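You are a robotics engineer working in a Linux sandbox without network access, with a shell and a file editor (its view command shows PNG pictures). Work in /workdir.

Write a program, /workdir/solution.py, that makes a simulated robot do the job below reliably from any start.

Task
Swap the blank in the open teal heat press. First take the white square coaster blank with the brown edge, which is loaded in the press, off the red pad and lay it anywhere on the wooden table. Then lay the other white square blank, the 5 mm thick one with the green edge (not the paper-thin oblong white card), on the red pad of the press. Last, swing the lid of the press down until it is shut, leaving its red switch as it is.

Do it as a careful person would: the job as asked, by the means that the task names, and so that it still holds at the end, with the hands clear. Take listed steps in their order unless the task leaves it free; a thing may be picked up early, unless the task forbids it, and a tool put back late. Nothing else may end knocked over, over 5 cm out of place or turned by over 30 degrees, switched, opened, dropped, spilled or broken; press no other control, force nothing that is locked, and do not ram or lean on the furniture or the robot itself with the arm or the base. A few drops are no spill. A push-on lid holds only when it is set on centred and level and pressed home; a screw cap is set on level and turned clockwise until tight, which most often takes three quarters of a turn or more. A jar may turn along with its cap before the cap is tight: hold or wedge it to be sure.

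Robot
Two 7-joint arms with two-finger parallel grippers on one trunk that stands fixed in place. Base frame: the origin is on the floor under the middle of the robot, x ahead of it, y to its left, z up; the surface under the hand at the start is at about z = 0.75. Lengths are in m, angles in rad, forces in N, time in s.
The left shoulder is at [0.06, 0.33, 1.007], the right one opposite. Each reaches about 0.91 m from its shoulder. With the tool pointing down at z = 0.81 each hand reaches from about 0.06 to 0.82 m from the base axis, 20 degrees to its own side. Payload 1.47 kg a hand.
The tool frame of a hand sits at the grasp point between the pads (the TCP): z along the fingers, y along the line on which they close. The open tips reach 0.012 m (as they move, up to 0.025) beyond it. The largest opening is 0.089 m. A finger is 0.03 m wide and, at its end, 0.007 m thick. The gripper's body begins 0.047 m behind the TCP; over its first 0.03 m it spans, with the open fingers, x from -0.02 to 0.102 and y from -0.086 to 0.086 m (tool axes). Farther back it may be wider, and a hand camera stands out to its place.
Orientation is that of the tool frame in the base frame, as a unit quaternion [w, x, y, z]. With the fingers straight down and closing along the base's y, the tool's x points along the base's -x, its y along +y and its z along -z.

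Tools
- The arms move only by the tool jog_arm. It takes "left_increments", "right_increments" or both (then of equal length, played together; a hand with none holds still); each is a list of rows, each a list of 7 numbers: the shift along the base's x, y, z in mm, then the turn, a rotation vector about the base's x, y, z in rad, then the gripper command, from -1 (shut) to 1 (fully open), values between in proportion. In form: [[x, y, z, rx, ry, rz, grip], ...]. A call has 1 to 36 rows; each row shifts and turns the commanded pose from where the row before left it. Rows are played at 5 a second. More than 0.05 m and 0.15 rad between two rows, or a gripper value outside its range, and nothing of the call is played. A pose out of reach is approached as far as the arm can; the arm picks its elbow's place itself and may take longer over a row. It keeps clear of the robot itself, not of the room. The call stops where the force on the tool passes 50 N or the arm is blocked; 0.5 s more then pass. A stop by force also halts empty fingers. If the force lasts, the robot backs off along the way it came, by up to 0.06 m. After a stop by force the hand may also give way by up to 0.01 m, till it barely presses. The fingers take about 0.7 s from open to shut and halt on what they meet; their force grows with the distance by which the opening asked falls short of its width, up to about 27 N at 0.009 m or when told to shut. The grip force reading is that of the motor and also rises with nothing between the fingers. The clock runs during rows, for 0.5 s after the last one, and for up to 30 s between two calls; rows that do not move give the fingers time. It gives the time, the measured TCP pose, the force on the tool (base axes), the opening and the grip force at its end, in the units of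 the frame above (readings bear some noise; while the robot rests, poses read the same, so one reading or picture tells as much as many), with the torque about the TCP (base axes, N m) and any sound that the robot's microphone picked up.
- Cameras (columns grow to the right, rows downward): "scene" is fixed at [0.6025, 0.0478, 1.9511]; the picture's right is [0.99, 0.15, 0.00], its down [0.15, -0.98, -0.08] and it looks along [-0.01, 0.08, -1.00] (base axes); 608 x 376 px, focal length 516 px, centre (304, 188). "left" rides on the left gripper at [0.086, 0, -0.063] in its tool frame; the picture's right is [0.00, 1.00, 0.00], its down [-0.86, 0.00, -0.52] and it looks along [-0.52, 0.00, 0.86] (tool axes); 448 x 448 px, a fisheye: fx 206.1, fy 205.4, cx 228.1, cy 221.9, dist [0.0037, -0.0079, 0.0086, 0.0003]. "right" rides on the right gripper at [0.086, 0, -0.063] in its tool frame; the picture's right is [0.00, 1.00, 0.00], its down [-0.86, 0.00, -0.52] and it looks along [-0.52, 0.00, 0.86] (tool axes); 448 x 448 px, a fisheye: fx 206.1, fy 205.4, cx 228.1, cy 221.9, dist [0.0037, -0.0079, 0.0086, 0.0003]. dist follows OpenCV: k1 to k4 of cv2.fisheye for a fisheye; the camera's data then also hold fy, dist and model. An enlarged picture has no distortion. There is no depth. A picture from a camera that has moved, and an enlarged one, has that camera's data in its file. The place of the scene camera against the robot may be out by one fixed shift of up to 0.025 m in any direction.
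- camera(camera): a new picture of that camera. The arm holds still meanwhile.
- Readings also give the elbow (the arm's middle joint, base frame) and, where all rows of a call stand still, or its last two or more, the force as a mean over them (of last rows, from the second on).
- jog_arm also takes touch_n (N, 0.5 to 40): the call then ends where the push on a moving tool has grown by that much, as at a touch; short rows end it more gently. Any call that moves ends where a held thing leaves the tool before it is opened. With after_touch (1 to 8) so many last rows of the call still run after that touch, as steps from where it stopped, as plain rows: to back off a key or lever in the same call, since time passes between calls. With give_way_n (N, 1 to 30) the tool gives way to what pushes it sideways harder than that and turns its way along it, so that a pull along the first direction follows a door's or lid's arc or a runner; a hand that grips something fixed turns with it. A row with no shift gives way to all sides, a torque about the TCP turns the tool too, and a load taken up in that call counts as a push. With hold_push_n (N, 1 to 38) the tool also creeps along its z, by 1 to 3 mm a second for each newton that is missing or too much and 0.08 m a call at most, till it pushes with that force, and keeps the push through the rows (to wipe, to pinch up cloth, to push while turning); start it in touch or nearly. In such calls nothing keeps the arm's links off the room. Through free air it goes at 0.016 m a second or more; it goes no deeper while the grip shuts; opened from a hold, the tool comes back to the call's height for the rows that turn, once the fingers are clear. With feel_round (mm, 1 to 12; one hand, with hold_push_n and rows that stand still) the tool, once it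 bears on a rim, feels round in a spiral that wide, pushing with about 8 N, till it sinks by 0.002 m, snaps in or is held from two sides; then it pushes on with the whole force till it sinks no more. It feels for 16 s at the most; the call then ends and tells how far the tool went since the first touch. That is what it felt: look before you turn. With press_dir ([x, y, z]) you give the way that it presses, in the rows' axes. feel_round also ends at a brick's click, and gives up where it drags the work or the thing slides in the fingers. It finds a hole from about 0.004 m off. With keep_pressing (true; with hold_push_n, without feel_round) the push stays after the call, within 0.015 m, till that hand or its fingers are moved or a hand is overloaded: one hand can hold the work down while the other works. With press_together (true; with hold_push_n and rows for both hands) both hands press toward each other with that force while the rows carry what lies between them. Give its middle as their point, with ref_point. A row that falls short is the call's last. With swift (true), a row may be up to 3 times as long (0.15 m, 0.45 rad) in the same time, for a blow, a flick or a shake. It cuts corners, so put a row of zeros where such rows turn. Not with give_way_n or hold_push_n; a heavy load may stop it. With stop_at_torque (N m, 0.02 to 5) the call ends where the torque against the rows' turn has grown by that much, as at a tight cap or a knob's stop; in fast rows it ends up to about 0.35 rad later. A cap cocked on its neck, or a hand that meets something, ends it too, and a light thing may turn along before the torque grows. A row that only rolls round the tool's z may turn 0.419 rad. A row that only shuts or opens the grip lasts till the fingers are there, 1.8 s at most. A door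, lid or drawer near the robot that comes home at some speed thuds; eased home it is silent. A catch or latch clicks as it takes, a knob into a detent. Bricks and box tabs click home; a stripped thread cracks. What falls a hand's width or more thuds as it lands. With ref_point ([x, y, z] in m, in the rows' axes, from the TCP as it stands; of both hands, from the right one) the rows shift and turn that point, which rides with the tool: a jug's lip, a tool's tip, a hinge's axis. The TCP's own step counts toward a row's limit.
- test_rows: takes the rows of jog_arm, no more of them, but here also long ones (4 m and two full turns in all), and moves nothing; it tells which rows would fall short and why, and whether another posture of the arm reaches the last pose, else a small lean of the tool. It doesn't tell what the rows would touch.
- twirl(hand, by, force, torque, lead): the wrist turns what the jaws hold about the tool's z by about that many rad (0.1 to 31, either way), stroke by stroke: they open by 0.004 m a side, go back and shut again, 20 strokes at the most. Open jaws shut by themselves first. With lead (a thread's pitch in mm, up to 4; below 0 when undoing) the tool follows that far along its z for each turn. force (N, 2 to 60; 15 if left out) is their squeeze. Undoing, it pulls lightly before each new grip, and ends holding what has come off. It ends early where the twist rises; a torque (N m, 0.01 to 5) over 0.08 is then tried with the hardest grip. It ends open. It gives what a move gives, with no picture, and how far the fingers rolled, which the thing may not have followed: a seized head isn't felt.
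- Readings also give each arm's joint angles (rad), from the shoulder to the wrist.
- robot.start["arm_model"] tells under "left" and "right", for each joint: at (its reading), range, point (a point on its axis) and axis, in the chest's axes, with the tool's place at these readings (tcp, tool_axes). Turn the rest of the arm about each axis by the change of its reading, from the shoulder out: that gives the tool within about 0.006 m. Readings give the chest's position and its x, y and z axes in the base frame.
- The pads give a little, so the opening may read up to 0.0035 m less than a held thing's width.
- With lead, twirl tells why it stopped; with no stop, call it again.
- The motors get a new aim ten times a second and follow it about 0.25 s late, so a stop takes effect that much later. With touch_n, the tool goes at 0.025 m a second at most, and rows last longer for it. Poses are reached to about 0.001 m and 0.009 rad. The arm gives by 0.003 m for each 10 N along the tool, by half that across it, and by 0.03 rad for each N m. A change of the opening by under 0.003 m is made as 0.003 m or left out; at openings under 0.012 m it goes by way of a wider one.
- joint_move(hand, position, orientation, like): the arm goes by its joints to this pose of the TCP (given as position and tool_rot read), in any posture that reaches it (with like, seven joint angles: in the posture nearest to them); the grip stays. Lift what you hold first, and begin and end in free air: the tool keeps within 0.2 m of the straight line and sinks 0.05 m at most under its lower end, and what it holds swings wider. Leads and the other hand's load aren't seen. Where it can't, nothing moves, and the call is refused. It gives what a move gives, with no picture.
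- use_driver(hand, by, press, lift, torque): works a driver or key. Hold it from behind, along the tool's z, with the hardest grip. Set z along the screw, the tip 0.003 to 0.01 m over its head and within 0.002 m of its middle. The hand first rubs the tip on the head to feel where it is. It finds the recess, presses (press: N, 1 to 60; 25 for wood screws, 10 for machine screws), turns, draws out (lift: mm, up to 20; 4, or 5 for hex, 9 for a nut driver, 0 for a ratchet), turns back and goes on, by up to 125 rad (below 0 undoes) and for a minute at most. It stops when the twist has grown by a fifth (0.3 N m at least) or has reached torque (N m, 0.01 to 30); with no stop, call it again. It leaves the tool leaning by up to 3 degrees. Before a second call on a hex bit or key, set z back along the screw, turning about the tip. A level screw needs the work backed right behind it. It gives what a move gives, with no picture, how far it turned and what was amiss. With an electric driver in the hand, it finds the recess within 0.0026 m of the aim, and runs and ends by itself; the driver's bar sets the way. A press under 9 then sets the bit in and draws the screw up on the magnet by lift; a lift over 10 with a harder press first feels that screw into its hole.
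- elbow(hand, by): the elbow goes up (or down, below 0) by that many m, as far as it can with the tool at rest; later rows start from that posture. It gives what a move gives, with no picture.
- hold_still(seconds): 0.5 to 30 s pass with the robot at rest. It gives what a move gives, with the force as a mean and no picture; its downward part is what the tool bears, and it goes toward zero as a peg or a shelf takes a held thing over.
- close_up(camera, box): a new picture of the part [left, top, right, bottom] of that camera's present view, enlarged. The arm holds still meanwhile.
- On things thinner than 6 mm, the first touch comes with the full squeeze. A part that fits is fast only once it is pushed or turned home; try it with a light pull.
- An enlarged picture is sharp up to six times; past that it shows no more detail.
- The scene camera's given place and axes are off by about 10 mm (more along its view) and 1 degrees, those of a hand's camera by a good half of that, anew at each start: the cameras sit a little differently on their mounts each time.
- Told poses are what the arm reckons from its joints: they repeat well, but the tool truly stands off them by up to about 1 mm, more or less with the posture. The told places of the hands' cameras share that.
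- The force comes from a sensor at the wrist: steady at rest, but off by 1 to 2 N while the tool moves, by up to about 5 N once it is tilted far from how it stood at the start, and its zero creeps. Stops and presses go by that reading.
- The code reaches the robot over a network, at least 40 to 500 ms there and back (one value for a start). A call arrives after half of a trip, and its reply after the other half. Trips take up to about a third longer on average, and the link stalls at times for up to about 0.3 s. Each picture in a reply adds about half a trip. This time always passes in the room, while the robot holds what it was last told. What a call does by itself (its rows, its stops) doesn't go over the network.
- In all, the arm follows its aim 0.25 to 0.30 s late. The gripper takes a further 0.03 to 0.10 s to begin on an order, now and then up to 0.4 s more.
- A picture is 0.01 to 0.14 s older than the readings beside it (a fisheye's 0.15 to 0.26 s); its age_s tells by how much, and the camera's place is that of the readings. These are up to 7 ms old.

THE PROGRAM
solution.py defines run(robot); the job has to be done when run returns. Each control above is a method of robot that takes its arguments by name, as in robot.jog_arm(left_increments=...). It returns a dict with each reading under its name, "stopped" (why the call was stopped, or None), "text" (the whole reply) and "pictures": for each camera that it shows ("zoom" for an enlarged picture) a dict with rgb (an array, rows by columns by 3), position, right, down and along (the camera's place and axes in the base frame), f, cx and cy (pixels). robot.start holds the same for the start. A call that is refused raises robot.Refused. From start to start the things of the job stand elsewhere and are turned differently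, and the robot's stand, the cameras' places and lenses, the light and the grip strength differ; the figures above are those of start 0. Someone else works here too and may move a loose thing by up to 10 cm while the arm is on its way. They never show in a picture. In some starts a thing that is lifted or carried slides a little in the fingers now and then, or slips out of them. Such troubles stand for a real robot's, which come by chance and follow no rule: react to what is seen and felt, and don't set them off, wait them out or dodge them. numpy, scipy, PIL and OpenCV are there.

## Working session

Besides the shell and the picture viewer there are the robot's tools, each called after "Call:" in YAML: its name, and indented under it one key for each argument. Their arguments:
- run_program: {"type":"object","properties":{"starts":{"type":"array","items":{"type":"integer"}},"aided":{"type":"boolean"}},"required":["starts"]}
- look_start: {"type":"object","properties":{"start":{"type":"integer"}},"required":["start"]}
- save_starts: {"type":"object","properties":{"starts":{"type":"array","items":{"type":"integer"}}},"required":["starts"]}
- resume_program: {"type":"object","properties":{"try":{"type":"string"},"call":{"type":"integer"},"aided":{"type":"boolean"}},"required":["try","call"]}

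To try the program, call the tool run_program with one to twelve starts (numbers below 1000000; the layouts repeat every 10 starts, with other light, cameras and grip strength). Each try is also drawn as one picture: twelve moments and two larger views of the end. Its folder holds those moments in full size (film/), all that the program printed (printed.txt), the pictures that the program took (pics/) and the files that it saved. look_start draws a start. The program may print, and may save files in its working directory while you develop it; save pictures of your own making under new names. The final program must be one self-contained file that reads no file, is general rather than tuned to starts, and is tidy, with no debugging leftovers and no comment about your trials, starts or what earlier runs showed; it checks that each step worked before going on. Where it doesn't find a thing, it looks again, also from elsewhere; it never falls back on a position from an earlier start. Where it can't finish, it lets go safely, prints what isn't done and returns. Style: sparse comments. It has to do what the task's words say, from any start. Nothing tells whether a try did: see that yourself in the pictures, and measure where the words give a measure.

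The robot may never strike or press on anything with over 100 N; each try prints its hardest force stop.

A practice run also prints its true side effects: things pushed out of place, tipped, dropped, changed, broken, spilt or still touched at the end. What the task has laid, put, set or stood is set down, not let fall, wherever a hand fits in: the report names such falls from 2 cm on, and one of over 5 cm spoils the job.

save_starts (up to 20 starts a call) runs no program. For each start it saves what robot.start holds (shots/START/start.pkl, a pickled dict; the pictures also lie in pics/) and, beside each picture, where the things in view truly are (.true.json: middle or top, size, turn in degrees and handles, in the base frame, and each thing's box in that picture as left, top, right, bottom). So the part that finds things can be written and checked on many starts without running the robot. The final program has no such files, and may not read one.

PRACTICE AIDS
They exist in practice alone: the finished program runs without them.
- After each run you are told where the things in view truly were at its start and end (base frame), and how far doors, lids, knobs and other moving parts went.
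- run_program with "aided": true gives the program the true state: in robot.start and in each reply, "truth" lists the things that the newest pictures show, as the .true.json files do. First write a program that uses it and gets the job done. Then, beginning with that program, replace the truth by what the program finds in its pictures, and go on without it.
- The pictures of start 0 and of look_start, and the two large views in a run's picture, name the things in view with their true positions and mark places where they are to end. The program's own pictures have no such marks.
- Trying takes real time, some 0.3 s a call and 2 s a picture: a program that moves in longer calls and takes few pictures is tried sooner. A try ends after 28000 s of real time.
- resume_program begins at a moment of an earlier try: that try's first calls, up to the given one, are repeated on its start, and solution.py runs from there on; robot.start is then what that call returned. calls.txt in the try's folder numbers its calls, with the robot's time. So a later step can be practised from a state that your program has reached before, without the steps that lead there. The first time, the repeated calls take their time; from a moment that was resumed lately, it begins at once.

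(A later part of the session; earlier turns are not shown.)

```bash
cd /workdir && cat dev/debug.py && cat runs/010_start8/log.txt | head -200
```

```text
# ---- dev logging ----
import pickle as _pk
np.set_printoptions(precision=4, suppress=True, linewidth=200)
_log = open('log.txt', 'w'); _n = [0]; _T = {}
def _say(*a): print(*a, file=_log, flush=True)
def _f(x):
    if isinstance(x, Place): return f"({x.point[0]:.4f},{x.point[1]:.4f},{x.point[2]:.4f}|{np.degrees(x.yaw):.1f})"
    if isinstance(x, (list, tuple)): return '[' + ' '.join(_f(y) for y in x[:4]) + ']'
    if isinstance(x, (float, np.floating)): return f"{x:.4f}"
    return '' if callable(x) or isinstance(x, (View, dict)) else str(x)
def _wrap(cls, name, short=False):
    fn = getattr(cls, name)
    def g(self, *a, **k):
        if not short:
            _say('>>', name, *[_f(x)[:90] for x in a])
            if name in ('slide', 'carry', 'lower_lid'): print(name[:5], end=' ')
        r = fn(self, *a, **k)
        _say('<<', name, _f(r), *((_f(self.pad), _f(self.brown), _f(self.green), len(self.views)) if name == 'survey' else (_f(self.pad),) if name == 'inspect' else ()))
        if name in ('still_there', 'holding', 'can', 'lower_lid') and not r or name == 'inspect' and r is None: print('!' + name, end=' ')
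        return r
    setattr(cls, name, g)
for _name in ('survey', 'inspect', 'slide', 'carry', 'lower_lid'): _wrap(Job, _name)
for _name in ('still_there', 'holding', 'blank_near', 'free_spots'): _wrap(Job, _name, True)
for _name in ('can', 'touch', 'grip'): _wrap(Rig, _name, True)
_move = Rig.move
def _m(self, *path, **k):
    r = _move(self, *path, **k); s = self.state; goal = path[-1]
    _say(f"   t={s['t']:.1f}", *[f"| {h[0]} {self.pose(h)[0]} e{np.round((self.pose(h)[0]-goal[h][0])*1000,1)} F{self.force(h)} q{np.round(s[h+'_joint angles'],1)}" for h in goal], (s['stopped'] or '')[:70], *[l for l in s['text'].split('\n') if 'out of reach' in l or 'heard' in l])
    if 'out of reach' in s['text']: print('!reach', end=' ')
    if 'heard' in s['text']: print('!heard', end=' ')
    return r
Rig.move = _m
_look = Rig.look
def _l(self, hands=HANDS):
    cam = self.robot.camera
    class R:
        def __getattr__(s, k): return getattr(robot, k)
        def camera(s, camera):
            r = cam(camera=camera)
            for t in r.get('truth') or []: _T[t['name']] = t
            return r
    robot = self.robot; self.robot = R()
    try: views = _look(self, hands)
    finally: self.robot = robot
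    _pk.dump([(h, v.lens, self.mount[h], self.wood[h], dict(_T)) for h, v in zip(hands, views)], open(f'v{_n[0]:02d}.pkl', 'wb'))
    _say('   look', _n[0], *[f"{k[:5]} {t.get('centre', t.get('top'))} {t['yaw']} {t.get('tilt', '')};" for k, t in _T.items() if 'coaster' in k or k.endswith('pad')])
    _n[0] += 1
    return views
Rig.look = _l
   t=2.0 | l [0.4205 0.2597 1.1499] e[ 0.5 -0.3 -0.1] F[-0.1 -0.4  0. ] q[ 1.4 -0.6 -0.8  1.8 -0.4  1.7 -2.5] | r [ 0.4195 -0.26    1.1494] e[-0.5  0.  -0.6] F[-0.1  0.  -0.2] q[ 0.6 -0.4 -0.3  1.9 -0.1  1.6 -2.9] 
>> survey
   t=14.8 | l [0.5168 0.2107 1.0744] e[-0.9 -0.3  0.1] F[ 0.8 -0.9 -0.7] q[ 0.3 -0.2  0.   2.1 -0.   1.   1.8] | r [ 0.5172 -0.1107  1.0751] e[-0.5  0.3  0.8] F[ 0.2 -0.2  0.2] q[ 0.2 -0.1  0.2  1.9 -0.1  1.1  2.1] 
   look 0 brown [0.787, 0.175, 0.802] -174.0 0; green [0.491, -0.059, 0.752] 18.0 0; heat  [0.787, 0.175, 0.799] -174.0 ;
<< survey None (0.7868,0.1800,0.7995|6.6) (0.7858,0.1782,0.7995|7.0) (0.4922,-0.0564,0.7500|18.5) 2
>> inspect (0.7868,0.1800,0.7995|6.6)
   t=21.7 | l [0.749  0.25   0.9746] e[-0.2  0.8  0.8] F[ 1.  -0.9 -1.1] q[ 0.1  0.5 -0.   1.4 -0.   0.8  1.8] | r [0.7596 0.1027 0.973 ] e[ 1.1 -0.5  0.8] F[ 0.4  0.  -0.3] q[ 0.5  1.   0.1  0.8 -0.5  0.8  2.3] 
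   look 1 brown [0.787, 0.175, 0.802] -174.0 0; green [0.491, -0.059, 0.752] 18.0 0; heat  [0.787, 0.175, 0.799] -174.0 ;
<< blank_near (0.7870,0.1764,0.7995|7.1)
<< inspect (0.7870,0.1764,0.7995|7.1) (0.7869,0.1758,0.7995|6.8)
>> slide (0.7870,0.1764,0.7995|7.1) (0.7720,0.1740,0.7995|6.8)
   t=26.7 | l [0.5183 0.2127 1.0738] e[ 0.6  1.7 -0.5] F[ 0.5 -0.7 -0.7] q[ 0.2 -0.2  0.   2.1 -0.   1.   1.8] | r [ 0.5174 -0.1103  1.0739] e[-0.3  0.7 -0.4] F[-0.1 -0.5  0.3] q[ 0.3 -0.1  0.2  1.9 -0.1  1.1  2.1] 
   t=32.1 | r [ 0.4199 -0.3308  1.1204] e[-0.1 -0.8  0.4] F[ 0.  -0.2  0.2] q[ 0.2 -0.6 -0.1  2.2 -0.   1.3  1.6] 
<< can True
   t=35.2 | l [0.7832 0.1766 0.9696] e[-0.   0.7  0.4] F[ 1.  -1.3 -1.2] q[ 0.2  0.7  0.   1.2 -0.2  0.8  2. ] 
   look 2 brown [0.787, 0.175, 0.802] -174.0 0; green [0.491, -0.059, 0.752] 18.0 0; heat  [0.787, 0.175, 0.799] -174.0 ;
<< blank_near (0.7852,0.1750,0.7995|7.1)
   t=37.8 | l [0.7815 0.1747 0.9392] e[ 0.   0.2 -0. ] F[ 1.1 -0.7 -1. ] q[ 0.3  0.7 -0.   1.3 -0.2  0.8  2.1] 
   t=43.2 | l [0.7819 0.1743 0.8408] e[ 0.4 -0.2 -0.4] F[ 1.6 -1.2 -1. ] q[ 0.3  0.8 -0.   1.4 -0.2  0.6  2.1] 
   look 3 brown [0.787, 0.175, 0.802] -174.0 0; green [0.491, -0.059, 0.752] 18.0 0; heat  [0.787, 0.175, 0.799] -174.0 ;
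<< still_there True
   t=46.3 | l [0.7817 0.1742 0.8288] e[ 0.2 -0.3  7.6] F[ 1.  -1.1 -0.4] q[ 0.3  0.8 -0.1  1.4 -0.2  0.5  2.1] stopped in row 7 (left hand): the force on the tool changed by as much
<< touch -0.0004
   t=47.3 | l [0.7712 0.1729 0.8289] e[ 3.  -0.7  0.1] F[ 2.  -1.7  2.7] q[ 0.3  0.8 -0.1  1.5 -0.2  0.5  2.1] 
   t=48.8 | l [0.77   0.1741 0.9642] e[ 1.8  0.5 -4.6] F[ 1.3 -0.5 -2.2] q[ 0.3  0.6 -0.1  1.3 -0.2  0.8  2.1] 
<< slide None
>> survey
   t=50.8 | l [0.5189 0.2104 1.0704] e[ 1.2 -0.6 -3.9] F[ 0.5 -0.4 -0.2] q[ 0.3 -0.2  0.   2.1 -0.   1.   1.8] | r [ 0.5182 -0.1111  1.0742] e[ 0.5 -0.1 -0.1] F[ 0.   0.  -0.3] q[ 0.2 -0.1  0.2  1.9 -0.1  1.1  2.1] 
   look 4 brown [0.776, 0.173, 0.802] -174.0 0; green [0.491, -0.059, 0.752] 18.0 0; heat  [0.787, 0.175, 0.799] -174.0 ;
<< survey None (0.7869,0.1798,0.7995|6.8) (0.7749,0.1764,0.7995|6.6) (0.4920,-0.0565,0.7500|18.3) 2
>> inspect (0.7869,0.1798,0.7995|6.8)
   t=57.3 | l [0.7494 0.2484 0.9735] e[ 0.3 -0.5 -0.3] F[ 1.  -0.8 -1. ] q[ 0.2  0.5 -0.1  1.4 -0.   0.8  1.8] | r [0.7585 0.1035 0.9721] e[-0.4  0.5 -0.1] F[ 0.1 -0.4  0. ] q[ 0.5  0.9  0.1  0.9 -0.5  0.8  2.3] 
   look 5 brown [0.776, 0.173, 0.802] -174.0 0; green [0.491, -0.059, 0.752] 18.0 0; heat  [0.787, 0.175, 0.799] -174.0 ;
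<< blank_near (0.7761,0.1748,0.7995|6.9)
<< inspect (0.7761,0.1748,0.7995|6.9) (0.7872,0.1762,0.7995|6.9)
<< free_spots [(0.5422,0.3277,0.7500|15.6) (0.5620,0.3301,0.7500|15.2) (0.4751,0.2994,0.7500|16.1) (0.5124,0.3241,0.7500|16.2)]
>> carry (0.7761,0.1748,0.7995|6.9) [[(0.5837,0.1514,0.8175|6.9) (0.5837,0.1514,0.7680|6.9) (0.5422,0.3277,0.7680|15.6) (0.542
<< can True
   t=60.9 | l [0.7635 0.2471 0.8837] e[ 0.6  0.3 -0.1] F[ 0.8 -0.8 -1.1] q[ 0.2  0.7 -0.   1.5 -0.   0.7  1.8] | r [0.7731 0.1011 0.8814] e[ 0.3  0.2 -0.6] F[ 0.6 -0.3 -0.1] q[ 0.5  1.1  0.1  0.9 -0.6  0.6  2.4] 
   t=62.3 | l [0.763  0.2468 0.836 ] e[0.1 0.  0.2] F[ 1.2 -1.  -1. ] q[ 0.2  0.7 -0.   1.5 -0.   0.6  1.8] | r [0.773  0.1016 0.8345] e[0.2 0.7 0.5] F[ 0.3 -0.2 -0.3] q[ 0.6  1.2  0.   0.9 -0.6  0.5  2.4] 
   look 6 brown [0.776, 0.173, 0.802] -174.0 0; green [0.491, -0.059, 0.752] 18.0 0; heat  [0.787, 0.175, 0.799] -174.0 ;
<< still_there True
   t=65.4 | l [0.7634 0.2468 0.8248] e[0.5 0.  9. ] F[ 0.9 -1.  -0.2] q[ 0.2  0.7 -0.   1.5 -0.   0.5  1.8] stopped in row 6 (left hand): the force on the tool changed by as much
<< touch 0.0010
   t=67.3 | r [0.7728 0.102  0.8224] e[0.  1.1 8.4] F[0.3 0.  0.4] q[ 0.6  1.2  0.   0.9 -0.6  0.5  2.4] stopped in row 7 (right hand): the force on the tool changed by as muc
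<< touch 0.0004
   t=68.2 | l [0.7634 0.2467 0.8248] e[ 0.5 -0.1 -0.4] F[ 1.  -0.7 -0.8] q[ 0.2  0.7 -0.   1.5 -0.   0.5  1.8] | r [0.7723 0.1005 0.8224] e[-0.5 -0.4 -0.4] F[-0.2  0.3  0.8] q[ 0.6  1.2  0.   0.9 -0.6  0.5  2.4] 
   t=69.8 | l [0.7651 0.2347 0.825 ] e[ 0.   5.8 -0.2] F[ 0.2  5.1 -0.7] q[ 0.2  0.8 -0.1  1.5 -0.   0.6  1.9] | r [0.7728 0.1137 0.8226] e[ 2.2 -5.  -0.2] F[ 1.  -6.6  1. ] q[ 0.6  1.2  0.   0.8 -0.5  0.6  2.4] 
<< holding True
   look 7 brown [0.777, 0.175, 0.802] -173.0 0; green [0.491, -0.059, 0.752] 18.0 0; heat  [0.787, 0.175, 0.799] -174.0 ;
<< still_there True
   t=71.9 | l [0.765  0.2345 0.842 ] e[-0.1  5.6 -1.2] F[ 0.2  5.2 -1.4] q[ 0.2  0.7 -0.1  1.5 -0.   0.6  1.9] | r [0.7726 0.1137 0.8375] e[ 2.  -5.  -3.3] F[ 1.2 -6.  -1. ] q[ 0.6  1.2  0.   0.8 -0.5  0.6  2.4] 
<< holding True
   t=74.7 | l [0.5724 0.211  0.8417] e[-0.3  5.5 -1.5] F[ 0.4  5.9 -1.6] q[ 0.4  0.2 -0.2  2.3 -0.2  0.3  2.1] | r [0.5812 0.0899 0.8398] e[ 3.  -5.4 -1. ] F[ 0.7 -6.8 -0.4] q[ 1.1  0.6 -0.4  1.9 -0.7  0.2  2.9] 
<< holding True
   t=75.9 | l [0.5725 0.2107 0.7927] e[-0.2  5.2 -1. ] F[ 0.6  6.  -1.2] q[ 0.4  0.3 -0.2  2.3 -0.2  0.2  2.1] | r [0.5806 0.0897 0.7899] e[ 2.4 -5.6 -1.4] F[ 1.  -6.6 -0.3] q[ 1.2  0.8 -0.6  1.9 -0.5  0.1  2.8] 
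<< holding True
   t=78.6 | l [0.5216 0.3835 0.7932] e[-1.5  4.  -0.5] F[-0.5  5.1 -1.5] q[-0.   0.2 -0.1  2.6 -0.   0.   1.8] | r [0.5492 0.2656 0.7883] e[ 4.1 -5.8 -3. ] F[ 2.  -6.6 -0.5] q[ 1.2  1.  -0.4  1.3 -0.3  0.3  2.6] 
<< holding True
   t=79.4 | l [0.5212 0.3842 0.7832] e[-1.9  4.7 -0.5] F[-0.4  5.5 -1.2] q[-0.   0.2 -0.1  2.6 -0.   0.   1.8] | r [0.5489 0.2662 0.779 ] e[ 3.8 -5.2 -2.3] F[ 2.2 -6.5 -0.3] q[ 1.2  1.1 -0.4  1.3 -0.3  0.3  2.6] 
<< holding True
   t=80.6 | l [0.5222 0.3843 0.7765] e[-0.9  4.8  0.8] F[-0.6  5.7 -0.2] q[-0.   0.2 -0.1  2.6 -0.  -0.   1.8] | r [0.5493 0.2664 0.7721] e[ 4.2 -5.  -1.2] F[ 2.1 -7.1  1.5] q[ 1.2  1.1 -0.4  1.3 -0.3  0.3  2.6] 
   t=82.2 | l [0.5182 0.3969 0.7761] e[-0.1  0.  -0.6] F[ 0.8 -0.9 -1. ] q[-0.1  0.2 -0.   2.6  0.  -0.   1.7] | r [0.5502 0.2542 0.7742] e[ 0.2  0.1 -0.1] F[ 0.4 -0.1 -0.4] q[ 1.2  1.  -0.4  1.4 -0.3  0.3  2.6] 
   t=83.5 | l [0.518  0.3972 0.8267] e[-0.3  0.3  0. ] F[ 0.9 -0.7 -0.9] q[-0.1  0.1 -0.   2.6  0.   0.2  1.7] | r [0.5492 0.2532 0.8233] e[-0.8 -0.9 -1. ] F[ 0.6 -0.2 -0.4] q[ 1.2  0.9 -0.4  1.4 -0.3  0.3  2.6] 
   t=85.0 | l [0.4936 0.3898 0.9444] e[-0.6 -0.4  0.1] F[ 1.  -0.9 -1.4] q[-0.2 -0.3  0.1  2.5  0.   0.5  1.7] | r [0.5257 0.2472 0.943 ] e[-0.2 -0.2  0.5] F[ 0.1  0.1 -0.3] q[ 1.3  0.7 -0.4  1.5 -0.3  0.5  2.5] 
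<< carry None
>> survey
   t=87.6 | l [0.5174 0.2109 1.0743] e[-0.3 -0.1 -0. ] F[ 1.1 -0.5 -0.6] q[-0.  -0.2  0.3  2.1  0.1  1.1  1.8] | r [ 0.5179 -0.1102  1.0746] e[0.2 0.8 0.3] F[ 0.1 -0.2 -0.1] q[ 1.  -0.1 -0.5  1.9 -0.2  1.1  2.1] 
   look 8 brown [0.541, 0.327, 0.752] -164.0 0; green [0.491, -0.059, 0.752] 18.0 0; heat  [0.787, 0.175, 0.799] -174.0 ;
<< survey None (0.7868,0.1795,0.7995|6.8) (0.5388,0.3307,0.7500|16.8) (0.4920,-0.0567,0.7500|18.5) 2
>> slide (0.4920,-0.0567,0.7500|18.5) (0.5833,0.1553,0.7500|6.8)
   t=93.2 | l [0.517  0.2106 1.0743] e[-0.7 -0.4 -0. ] F[ 0.7 -0.7 -0.6] q[ 0.2 -0.2  0.1  2.1 -0.   1.1  1.8] | r [ 0.5184 -0.1117  1.074 ] e[ 0.7 -0.7 -0.3] F[ 0.3 -0.4 -0.1] q[ 0.3 -0.1  0.1  1.9 -0.1  1.1  2.1] 
   t=96.9 | r [ 0.4202 -0.3302  1.1206] e[ 0.2 -0.2  0.6] F[-0.1 -0.1 -0.2] q[ 0.2 -0.6 -0.1  2.2 -0.1  1.3  1.6] 
<< can True
   t=99.2 | l [ 0.4985 -0.0596  0.919 ] e[-0.3 -1.5  0. ] F[ 0.4 -0.4  0.3] q[ 0.5  0.4  0.3  1.6 -0.1  1.1  2.2] 
   look 9 brown [0.541, 0.327, 0.752] -164.0 0; green [0.491, -0.059, 0.752] 18.0 0; heat  [0.787, 0.175, 0.799] -174.0 ;
<< blank_near (0.4908,-0.0579,0.7500|18.3)
   t=101.6 | l [ 0.4975 -0.0605  0.8896] e[-0.2 -1.2  0.6] F[ 0.2 -0.6 -0.1] q[ 0.5  0.5  0.3  1.7 -0.2  1.   2.2] 
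   t=106.4 | l [ 0.4971 -0.0601  0.7909] e[-0.6 -0.8 -0.1] F[0.2 0.  0.4] q[ 0.5  0.6  0.2  1.7 -0.2  0.8  2.2] 
   look 10 brown [0.541, 0.327, 0.752] -164.0 0; green [0.491, -0.059, 0.752] 18.0 0; heat  [0.787, 0.175, 0.799] -174.0 ;
<< still_there True
   t=109.5 | l [ 0.4979 -0.0599  0.7786] e[ 0.2 -0.6  7.6] F[ 0.3 -0.3  0.8] q[ 0.5  0.6  0.2  1.7 -0.2  0.8  2.2] stopped in row 7 (left hand): the force on the tool changed by as much
<< touch -0.0004
   t=112.9 | l [0.5899 0.1507 0.7786] e[ 0.2 -1.8  0. ] F[-0.7 -2.4  4.8] q[ 0.1  0.6  0.2  1.9 -0.2  0.7  1.6] 
   t=114.3 | l [0.5892 0.1528 0.9154] e[-0.5  0.3 -3.2] F[ 0.3 -0.3  0.5] q[ 0.1  0.3  0.2  1.8 -0.1  1.   1.5] 
<< slide None
>> survey
   t=117.2 | l [0.5175 0.211  1.0706] e[-0.2 -0.  -3.7] F[ 1.2 -0.4 -0.9] q[ 0.1 -0.2  0.2  2.1  0.   1.   1.8] | r [ 0.5189 -0.1122  1.0749] e[ 1.2 -1.2  0.6] F[ 0.2 -0.1  0.1] q[ 0.3 -0.1  0.2  1.9 -0.1  1.1  2.1] 
   look 11 brown [0.541, 0.327, 0.752] -164.0 0; green [0.582, 0.152, 0.752] 5.0 0; heat  [0.787, 0.175, 0.799] -174.0 ;
<< survey None (0.7871,0.1801,0.7995|6.7) (0.5388,0.3310,0.7500|16.9) (0.5818,0.1549,0.7500|4.9) 2
>> inspect (0.5818,0.1549,0.7500|4.9)
   t=124.8 | l [0.5464 0.2247 0.9249] e[ 0.1 -0.5  0.6] F[ 1.  -1.2 -1.2] q[ 0.1 -0.1  0.1  2.4 -0.1  0.5  2. ] | r [0.5511 0.0788 0.923 ] e[-0.2 -0.2  0.3] F[ 0.3 -0.3  0. ] q[ 0.5  0.3  0.2  1.9 -1.   0.5  3. ] 
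   look 12 brown [0.541, 0.327, 0.752] -164.0 0; green [0.582, 0.152, 0.752] 5.0 0; heat  [0.787, 0.175, 0.799] -174.0 ;
<< blank_near (0.5823,0.1538,0.7500|5.3)
<< inspect (0.5823,0.1538,0.7500|5.3) (0.7873,0.1779,0.7995|6.6)
>> carry (0.5823,0.1538,0.7500|5.3) [[(0.5823,0.1538,0.8175|5.3) (0.5837,0.1542,0.8175|6.6) (0.7724,0.1761,0.8175|6.6) (0.7724
<< can True
   t=128.7 | l [0.5706 0.2255 0.8343] e[-0.6 -0.7 -0. ] F[ 1.  -0.9 -1.6] q[ 0.1  0.2  0.1  2.3 -0.3  0.3  2.1] | r [0.5767 0.0794 0.8341] e[-0.5 -0.6  1.4] F[ 0.3 -0.1 -0.1] q[ 0.9  0.6 -0.3  1.9 -0.9  0.2  3.1] 
   t=130.1 | l [0.5714 0.2258 0.786 ] e[ 0.2 -0.4 -0.3] F[ 0.8 -1.3 -1. ] q[ 0.2  0.3 -0.   2.3 -0.4  0.1  2.2] | r [0.5763 0.0799 0.7852] e[-0.9 -0.1  0.5] F[ 0.3 -0.6  0.1] q[ 1.1  0.7 -0.5  1.9 -0.8  0.1  3.1] 
   look 13 brown [0.541, 0.327, 0.752] -164.0 0; green [0.582, 0.152, 0.752] 5.0 0; heat  [0.787, 0.175, 0.799] -174.0 ;
<< still_there True
   t=133.3 | l [0.5712 0.2257 0.7752] e[-0.  -0.5  8.9] F[ 1.1 -1.  -1.2] q[ 0.2  0.4 -0.   2.3 -0.4  0.1  2.2] stopped in row 6 (left hand): the force on the tool changed by as much
<< touch 0.0009
   t=135.1 | r [0.5765 0.0798 0.7726] e[-0.7 -0.2  7.9] F[ 0.6 -0.3  0.7] q[ 1.2  0.8 -0.6  1.9 -0.6  0.   3. ] stopped in row 6 (right hand): the force on the tool changed by as muc
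<< touch -0.0001
   t=135.9 | l [0.5713 0.2256 0.7751] e[ 0.1 -0.6 -0.5] F[ 1.1 -1.  -0.8] q[ 0.2  0.4 -0.   2.3 -0.4  0.1  2.2] | r [0.5765 0.0798 0.7726] e[-0.7 -0.2 -0.4] F[ 0.4 -0.5  0.4] q[ 1.2  0.8 -0.6  1.9 -0.6  0.   3. ] 
   t=137.6 | l [0.5729 0.2133 0.7748] e[ 0.   5.1 -0.8] F[-0.2  6.   0.3] q[ 0.3  0.4 -0.1  2.3 -0.4  0.1  2.2] | r [0.5778 0.092  0.7725] e[ 2.2 -5.9 -0.5] F[ 0.1 -7.3  1.3] q[ 1.2  0.8 -0.6  1.9 -0.4  0.1  2.8] 
<< holding True
   look 14 brown [0.541, 0.327, 0.752] -164.0 0; green [0.583, 0.153, 0.752] 5.0 0; heat  [0.787, 0.175, 0.799] -174.0 ;
<< still_there True
   t=139.7 | l [0.573  0.2131 0.7921] e[ 0.1  4.9 -1.5] F[ 0.5  5.1 -1.3] q[ 0.2  0.3 -0.   2.3 -0.4  0.2  2.2] | r [0.5779 0.0922 0.7887] e[ 2.3 -5.7 -2.3] F[ 0.6 -6.6  0. ] q[ 1.3  0.8 -0.6  1.9 -0.3  0.1  2.7] 
<< holding True
   t=140.9 | l [0.5726 0.2127 0.8425] e[-0.3  4.5 -0.6] F[ 0.3  5.7 -1.5] q[ 0.2  0.2  0.   2.3 -0.3  0.3  2.1] | r [0.578  0.0915 0.8383] e[ 2.4 -6.4 -2.2] F[ 0.9 -6.8 -0.5] q[ 1.3  0.7 -0.6  1.9 -0.3  0.2  2.6] 
<< holding True
   t=141.7 | l [0.5731 0.2133 0.8421] e[ 0.1  5.  -1. ] F[ 0.5  5.5 -1.4] q[ 0.2  0.2  0.   2.3 -0.3  0.3  2.2] | r [0.5806 0.092  0.8392] e[ 2.3 -6.2 -1.3] F[ 0.6 -7.  -0.2] q[ 1.2  0.7 -0.6  1.9 -0.3  0.2  2.6] 
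<< holding True
   t=144.3 | l [0.7621 0.2368 0.842 ] e[ 0.4  6.5 -1.1] F[ 0.4  4.8 -1. ] q[ 0.1  0.7  0.1  1.5 -0.2  0.6  2. ] | r [0.7692 0.1158 0.8392] e[ 2.2 -4.3 -1.3] F[ 0.9 -6.1  0. ] q[ 0.7  1.2 -0.3  0.8 -0.1  0.6  2.2] 
<< holding True
   t=145.2 | l [0.762  0.2362 0.8326] e[ 0.3  5.9 -0.5] F[ 0.7  4.3 -0.9] q[ 0.1  0.7  0.1  1.5 -0.2  0.6  2. ] | r [0.7688 0.1153 0.8284] e[ 1.8 -4.8 -2.1] F[ 1.2 -5.8 -0.4] q[ 0.7  1.2 -0.3  0.8 -0.1  0.5  2.2] 
<< holding True
   t=146.4 | l [0.7625 0.2369 0.8248] e[ 0.8  6.6 -0.3] F[ 0.3  5.1 -0.4] q[ 0.1  0.8  0.1  1.5 -0.2  0.6  2. ] | r [0.7695 0.116  0.8231] e[ 2.5 -4.1  0.6] F[ 0.1 -6.5  2. ] q[ 0.7  1.2 -0.3  0.8 -0.1  0.5  2.2] 
   t=148.0 | l [0.76   0.2485 0.8255] e[ 0.4  0.3 -0.6] F[ 1.  -0.9 -1.5] q[ 0.1  0.7  0.1  1.5 -0.2  0.5  1.9] | r [0.7692 0.1024 0.823 ] e[ 0.1  0.2 -0.5] F[ 0.  -0.3 -0.2] q[ 0.7  1.2 -0.3  0.9 -0.1  0.5  2.2] 
   t=149.3 | l [0.7591 0.2486 0.8758] e[-0.5  0.4 -0.3] F[ 0.9 -0.6 -1.5] q[ 0.1  0.7  0.1  1.5 -0.2  0.6  1.9] | r [0.7686 0.1025 0.8731] e[-0.5  0.3 -0.4] F[ 0.1 -0.4 -0.4] q[ 0.7  1.1 -0.2  0.9 -0.1  0.5  2.2] 
   t=150.7 | l [0.7342 0.245  0.9735] e[-0.6 -0.3 -0.3] F[ 0.7 -1.1 -0.9] q[ 0.1  0.5  0.1  1.5 -0.1  0.8  1.9] | r [0.7441 0.0989 0.9723] e[-0.2 -0.4  0.1] F[ 0.3 -0.6  0. ] q[ 0.7  0.9 -0.2  1.  -0.2  0.6  2.2] 
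<< carry None
>> survey
   t=153.9 | l [0.5187 0.2117 1.0743] e[ 1.   0.7 -0. ] F[ 0.9 -0.8 -1.1] q[ 0.1 -0.2  0.2  2.1  0.   1.   1.8] | r [ 0.5177 -0.111   1.0744] e[-0.   0.   0.1] F[ 0.2 -0.1  0.1] q[ 0.7 -0.1 -0.2  1.9 -0.1  1.1  2.1] 
   look 15 brown [0.541, 0.327, 0.752] -164.0 0; green [0.772, 0.177, 0.802] 5.0 0; heat  [0.787, 0.175, 0.799] -174.0 ;
<< survey None (0.7867,0.1802,0.7995|6.8) (0.5388,0.3311,0.7500|16.7) (0.7711,0.1801,0.7995|5.1) 2
>> inspect (0.7867,0.1802,0.7995|6.8)
   t=162.5 | l [0.7481 0.2487 0.9739] e[-0.8 -0.5  0.1] F[ 1.  -1.1 -1.5] q[ 0.1  0.5  0.   1.4 -0.   0.8  1.8] | r [0.7589 0.1027 0.9715] e[ 0.1 -0.6 -0.7] F[ 0.  -0.2 -0.1] q[ 0.6  1.   0.1  0.9 -0.4  0.8  2.3] 
   look 16 brown [0.541, 0.327, 0.752] -164.0 0; green [0.772, 0.177, 0.802] 5.0 0; heat  [0.787, 0.175, 0.799] -174.0 ;
<< blank_near (0.7725,0.1783,0.7995|5.7)
<< inspect (0.7725,0.1783,0.7995|5.7) (0.7869,0.1763,0.7995|6.7)
>> slide (0.7725,0.1783,0.7995|5.7) (0.7869,0.1763,0.7995|6.7)
   t=167.5 | l [0.5165 0.2103 1.0746] e[-1.2 -0.7  0.3] F[ 0.8 -1.  -0.8] q[ 0.2 -0.2  0.1  2.1 -0.   1.1  1.8] | r [ 0.5179 -0.1112  1.0747] e[ 0.2 -0.2  0.4] F[-0.2 -0.2  0.1] q[ 0.3 -0.1  0.2  1.9 -0.1  1.1  2.1] 
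   t=172.1 | r [ 0.4191 -0.3304  1.1198] e[-0.9 -0.4 -0.2] F[-0.2 -0.4  0.3] q[ 0.2 -0.6 -0.1  2.2 -0.   1.3  1.6] 
<< can True
   t=175.0 | l [0.769  0.1779 0.9699] e[0.2 0.  0.7] F[ 1.1 -1.2 -1.1] q[ 0.2  0.6  0.   1.3 -0.2  0.8  2.1] 
   look 17 brown [0.541, 0.327, 0.752] -164.0 0; green [0.772, 0.177, 0.802] 5.0 0; heat  [0.787, 0.175, 0.799] -174.0 ;
<< blank_near (0.7709,0.1767,0.7995|5.7)
   t=177.6 | l [0.7672 0.1764 0.9391] e[ 0.1  0.1 -0.1] F[ 1.3 -1.1 -1.7] q[ 0.2  0.6  0.   1.4 -0.2  0.7  2.1] 
   t=182.2 | l [0.767  0.1763 0.8415] e[-0.1  0.   0.3] F[ 1.1 -1.3 -1. ] q[ 0.3  0.8 -0.   1.5 -0.3  0.5  2.1] 
   look 18 brown [0.541, 0.327, 0.752] -164.0 0; green [0.772, 0.177, 0.802] 5.0 0; heat  [0.787, 0.175, 0.799] -174.0 ;
<< still_there True
   t=185.4 | l [0.7678 0.1763 0.8291] e[0.7 0.  7.9] F[ 1.2 -0.5 -0.7] q[ 0.3  0.8 -0.   1.5 -0.3  0.5  2.1] stopped in row 7 (left hand): the force on the tool changed by as much
<< touch -0.0001
   t=186.5 | l [0.7852 0.1754 0.8288] e[ 2.  -0.4 -0.3] F[-0.4 -1.   4.2] q[ 0.3  0.8 -0.   1.4 -0.2  0.5  2.1] 
   t=188.7 | l [0.7848 0.1762 0.9626] e[ 1.6  0.4 -6.5] F[ 1.1 -1.2 -1.3] q[ 0.3  0.7 -0.   1.3 -0.2  0.8  2. ] 
<< slide None
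>> survey
   t=191.8 | l [0.5201 0.2114 1.0683] e[ 2.4  0.4 -6. ] F[ 0.6 -0.6 -0.8] q[ 0.2 -0.2  0.   2.1 -0.   1.   1.8] | r [ 0.5172 -0.1116  1.0743] e[-0.5 -0.6 -0. ] F[-0.2 -0.4 -0.1] q[ 0.2 -0.1  0.2  1.9 -0.1  1.1  2.1] 
   look 19 brown [0.541, 0.327, 0.752] -164.0 0; green [0.79, 0.175, 0.802] 5.0 0; heat  [0.787, 0.175, 0.799] -174.0 ;
<< survey None (0.7865,0.1796,0.7995|7.0) (0.5387,0.3306,0.7500|16.8) (0.7885,0.1789,0.7995|5.2) 2
>> inspect (0.7865,0.1796,0.7995|7.0)
   t=198.8 | l [0.7491 0.2491 0.9742] e[0.7 0.6 0.4] F[ 1.  -0.4 -1. ] q[ 0.2  0.5 -0.   1.4 -0.   0.9  1.8] | r [0.7583 0.1036 0.9726] e[-0.5  1.   0.4] F[ 0.3  0.  -0.1] q[ 0.5  1.   0.1  0.9 -0.5  0.8  2.3] 
   look 20 brown [0.541, 0.327, 0.752] -164.0 0; green [0.79, 0.175, 0.802] 5.0 0; heat  [0.787, 0.175, 0.799] -174.0 ;
<< blank_near (0.7901,0.1776,0.7995|5.7)
<< inspect (0.7901,0.1776,0.7995|5.7) (0.7869,0.1761,0.7995|6.9)
   t=203.9 | l [0.5181 0.2114 1.0746] e[0.4 0.4 0.3] F[ 1.  -0.7 -1. ] q[ 0.2 -0.2  0.   2.1 -0.   1.1  1.8] | r [ 0.5183 -0.1087  1.0744] e[0.6 2.3 0.1] F[-0.1 -0.1  0.3] q[ 0.3 -0.1  0.2  1.9 -0.1  1.1  2.1] 
   t=208.3 | r [ 0.419  -0.3295  1.1195] e[-1.   0.5 -0.5] F[-0.2 -0.2 -0.3] q[ 0.1 -0.6 -0.1  2.2 -0.   1.3  1.6] 
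>> lower_lid left
   t=211.6 | l [0.8264 0.1808 1.106 ] e[-0.  -0.1  0.4] F[ 2.4 -2.  -1.8] q[ 0.2  0.6 -0.   1.2 -0.5  0.6  2.2] 
   t=214.3 | l [0.8609 0.1844 1.0755] e[-0.2 -0.7  1.3] F[ 2.5 -2.1 -1.8] q[ 0.2  0.7 -0.   1.  -0.4  0.6  2.2] 
   t=216.6 | l [0.8608 0.1841 1.0736] e[-0.3 -1.  -0.6] F[ 1.6 -1.6 -2.3] q[ 0.2  0.7 -0.   1.  -0.4  0.6  2.2] 
<< grip 0.0176
   t=218.4 | l [0.8605 0.1843 1.0746] e[-0.6 -0.8  0.4] F[ 2.4 -2.5 -1.8] q[ 0.2  0.7 -0.   1.  -0.4  0.6  2.2] 
<< grip 0.0293
   t=225.0 | l [0.6517 0.1591 0.8655] e[-0.8 -0.8 -1.5] F[ 0.4 -2.9 -7.1] q[ 1.2  0.7 -1.1  2.2 -0.8 -0.2  3.1] 
   t=227.3 | l [0.6489 0.1598 0.838 ] e[-0.5  0.2  1.5] F[ 2.7 -1.9 -2.1] q[ 1.3  0.8 -1.1  2.2 -0.6 -0.3  2.9] 
   t=228.4 | l [0.6486 0.1592 0.833 ] e[-0.7 -0.4  0.9] F[ 2.4 -1.8 -2.6] q[ 1.2  0.8 -1.   2.2 -0.4 -0.3  2.8] 
   t=229.6 | l [0.6485 0.1596 0.8285] e[-0.7  0.1  0.7] F[ 2.6 -1.8 -2.3] q[ 1.2  0.8 -1.   2.2 -0.4 -0.3  2.8] 
   t=230.6 | l [0.6495 0.1595 0.8253] e[ 0.3 -0.   1.9] F[ 3.4 -2.2  0.7] q[ 1.2  0.8 -1.   2.2 -0.3 -0.3  2.6] 
   t=231.6 | l [0.6505 0.1597 0.824 ] e[1.2 0.1 5. ] F[ 3.9 -1.7  3.9] q[ 1.2  0.8 -1.   2.2 -0.3 -0.3  2.6] 
   t=232.7 | l [0.6519 0.1597 0.8224] e[2.5 0.1 7.8] F[ 5.  -1.7  7.7] q[ 1.2  0.8 -1.   2.2 -0.3 -0.3  2.6] 
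   t=234.2 | l [0.6485 0.1597 0.8327] e[-0.8  0.1  0.6] F[ 2.8 -1.9 -2.2] q[ 1.2  0.8 -1.   2.2 -0.3 -0.3  2.6] 
   t=236.1 | l [0.6485 0.1597 0.8327] e[-0.8  0.1  0.6] F[ 2.8 -2.  -2.4] q[ 1.2  0.8 -1.   2.2 -0.3 -0.3  2.6] 
<< grip 0.0424
   t=238.1 | l [0.5904 0.1526 0.886 ] e[0.2 0.2 0.3] F[ 2.4 -1.8 -2.3] q[ 1.6  0.6 -1.3  2.4 -0.2 -0.2  2.5] 
   t=240.1 | l [0.5909 0.1528 0.979 ] e[ 0.7  0.4 -1. ] F[ 2.4 -2.1 -2.5] q[ 2.   0.4 -1.7  2.4 -0.2  0.1  2.4] 
<< lower_lid True
   t=242.9 | l [0.518  0.21   1.0742] e[ 0.3 -1.  -0.1] F[ 1.  -1.  -1.4] q[ 2.6  0.3 -2.4  2.1  0.2  1.1  1.6] | r [ 0.517  -0.1111  1.0744] e[-0.7 -0.1  0.1] F[ 0.3  0.1 -0.1] q[ 0.2 -0.1  0.2  1.9 -0.1  1.1  2.1] 
   look 21 brown [0.541, 0.327, 0.752] -164.0 0; green [0.79, 0.175, 0.802] 5.0 0; heat  [0.787, 0.174, 0.799] -174.0 ;
```

```bash
cd /workdir && ls runs/010_start8 | head -50; cat dev/sheet.py
```

```text
calls.txt
film
film.png
log.txt
pics
printed.txt
solution.py
v00.pkl
v01.pkl
v02.pkl
v03.pkl
v04.pkl
v05.pkl
v06.pkl
v07.pkl
v08.pkl
v09.pkl
v10.pkl
v11.pkl
v12.pkl
v13.pkl
v14.pkl
v15.pkl
v16.pkl
v17.pkl
v18.pkl
v19.pkl
v20.pkl
v21.pkl
import sys,pickle,cv2,numpy as np
# sheet.py out cols scale files...
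out,cols,sc=sys.argv[1],int(sys.argv[2]),float(sys.argv[3])
ims=[]
for f in sys.argv[4:]:
    im=pickle.load(open(f,'rb'))[0]['rgb'][:,:,::-1] if f.endswith('pkl') else cv2.imread(f)
    ims.append(cv2.resize(im,None,fx=sc,fy=sc,interpolation=cv2.INTER_AREA if sc<1 else cv2.INTER_CUBIC))
H=max(i.shape[0] for i in ims);W=max(i.shape[1] for i in ims)
S=np.zeros((H*((len(ims)+cols-1)//cols),W*cols,3),np.uint8)
for k,i in enumerate(ims): S[k//cols*H:k//cols*H+i.shape[0],k%cols*W:k%cols*W+i.shape[1]]=i
cv2.imwrite(out,S)
```

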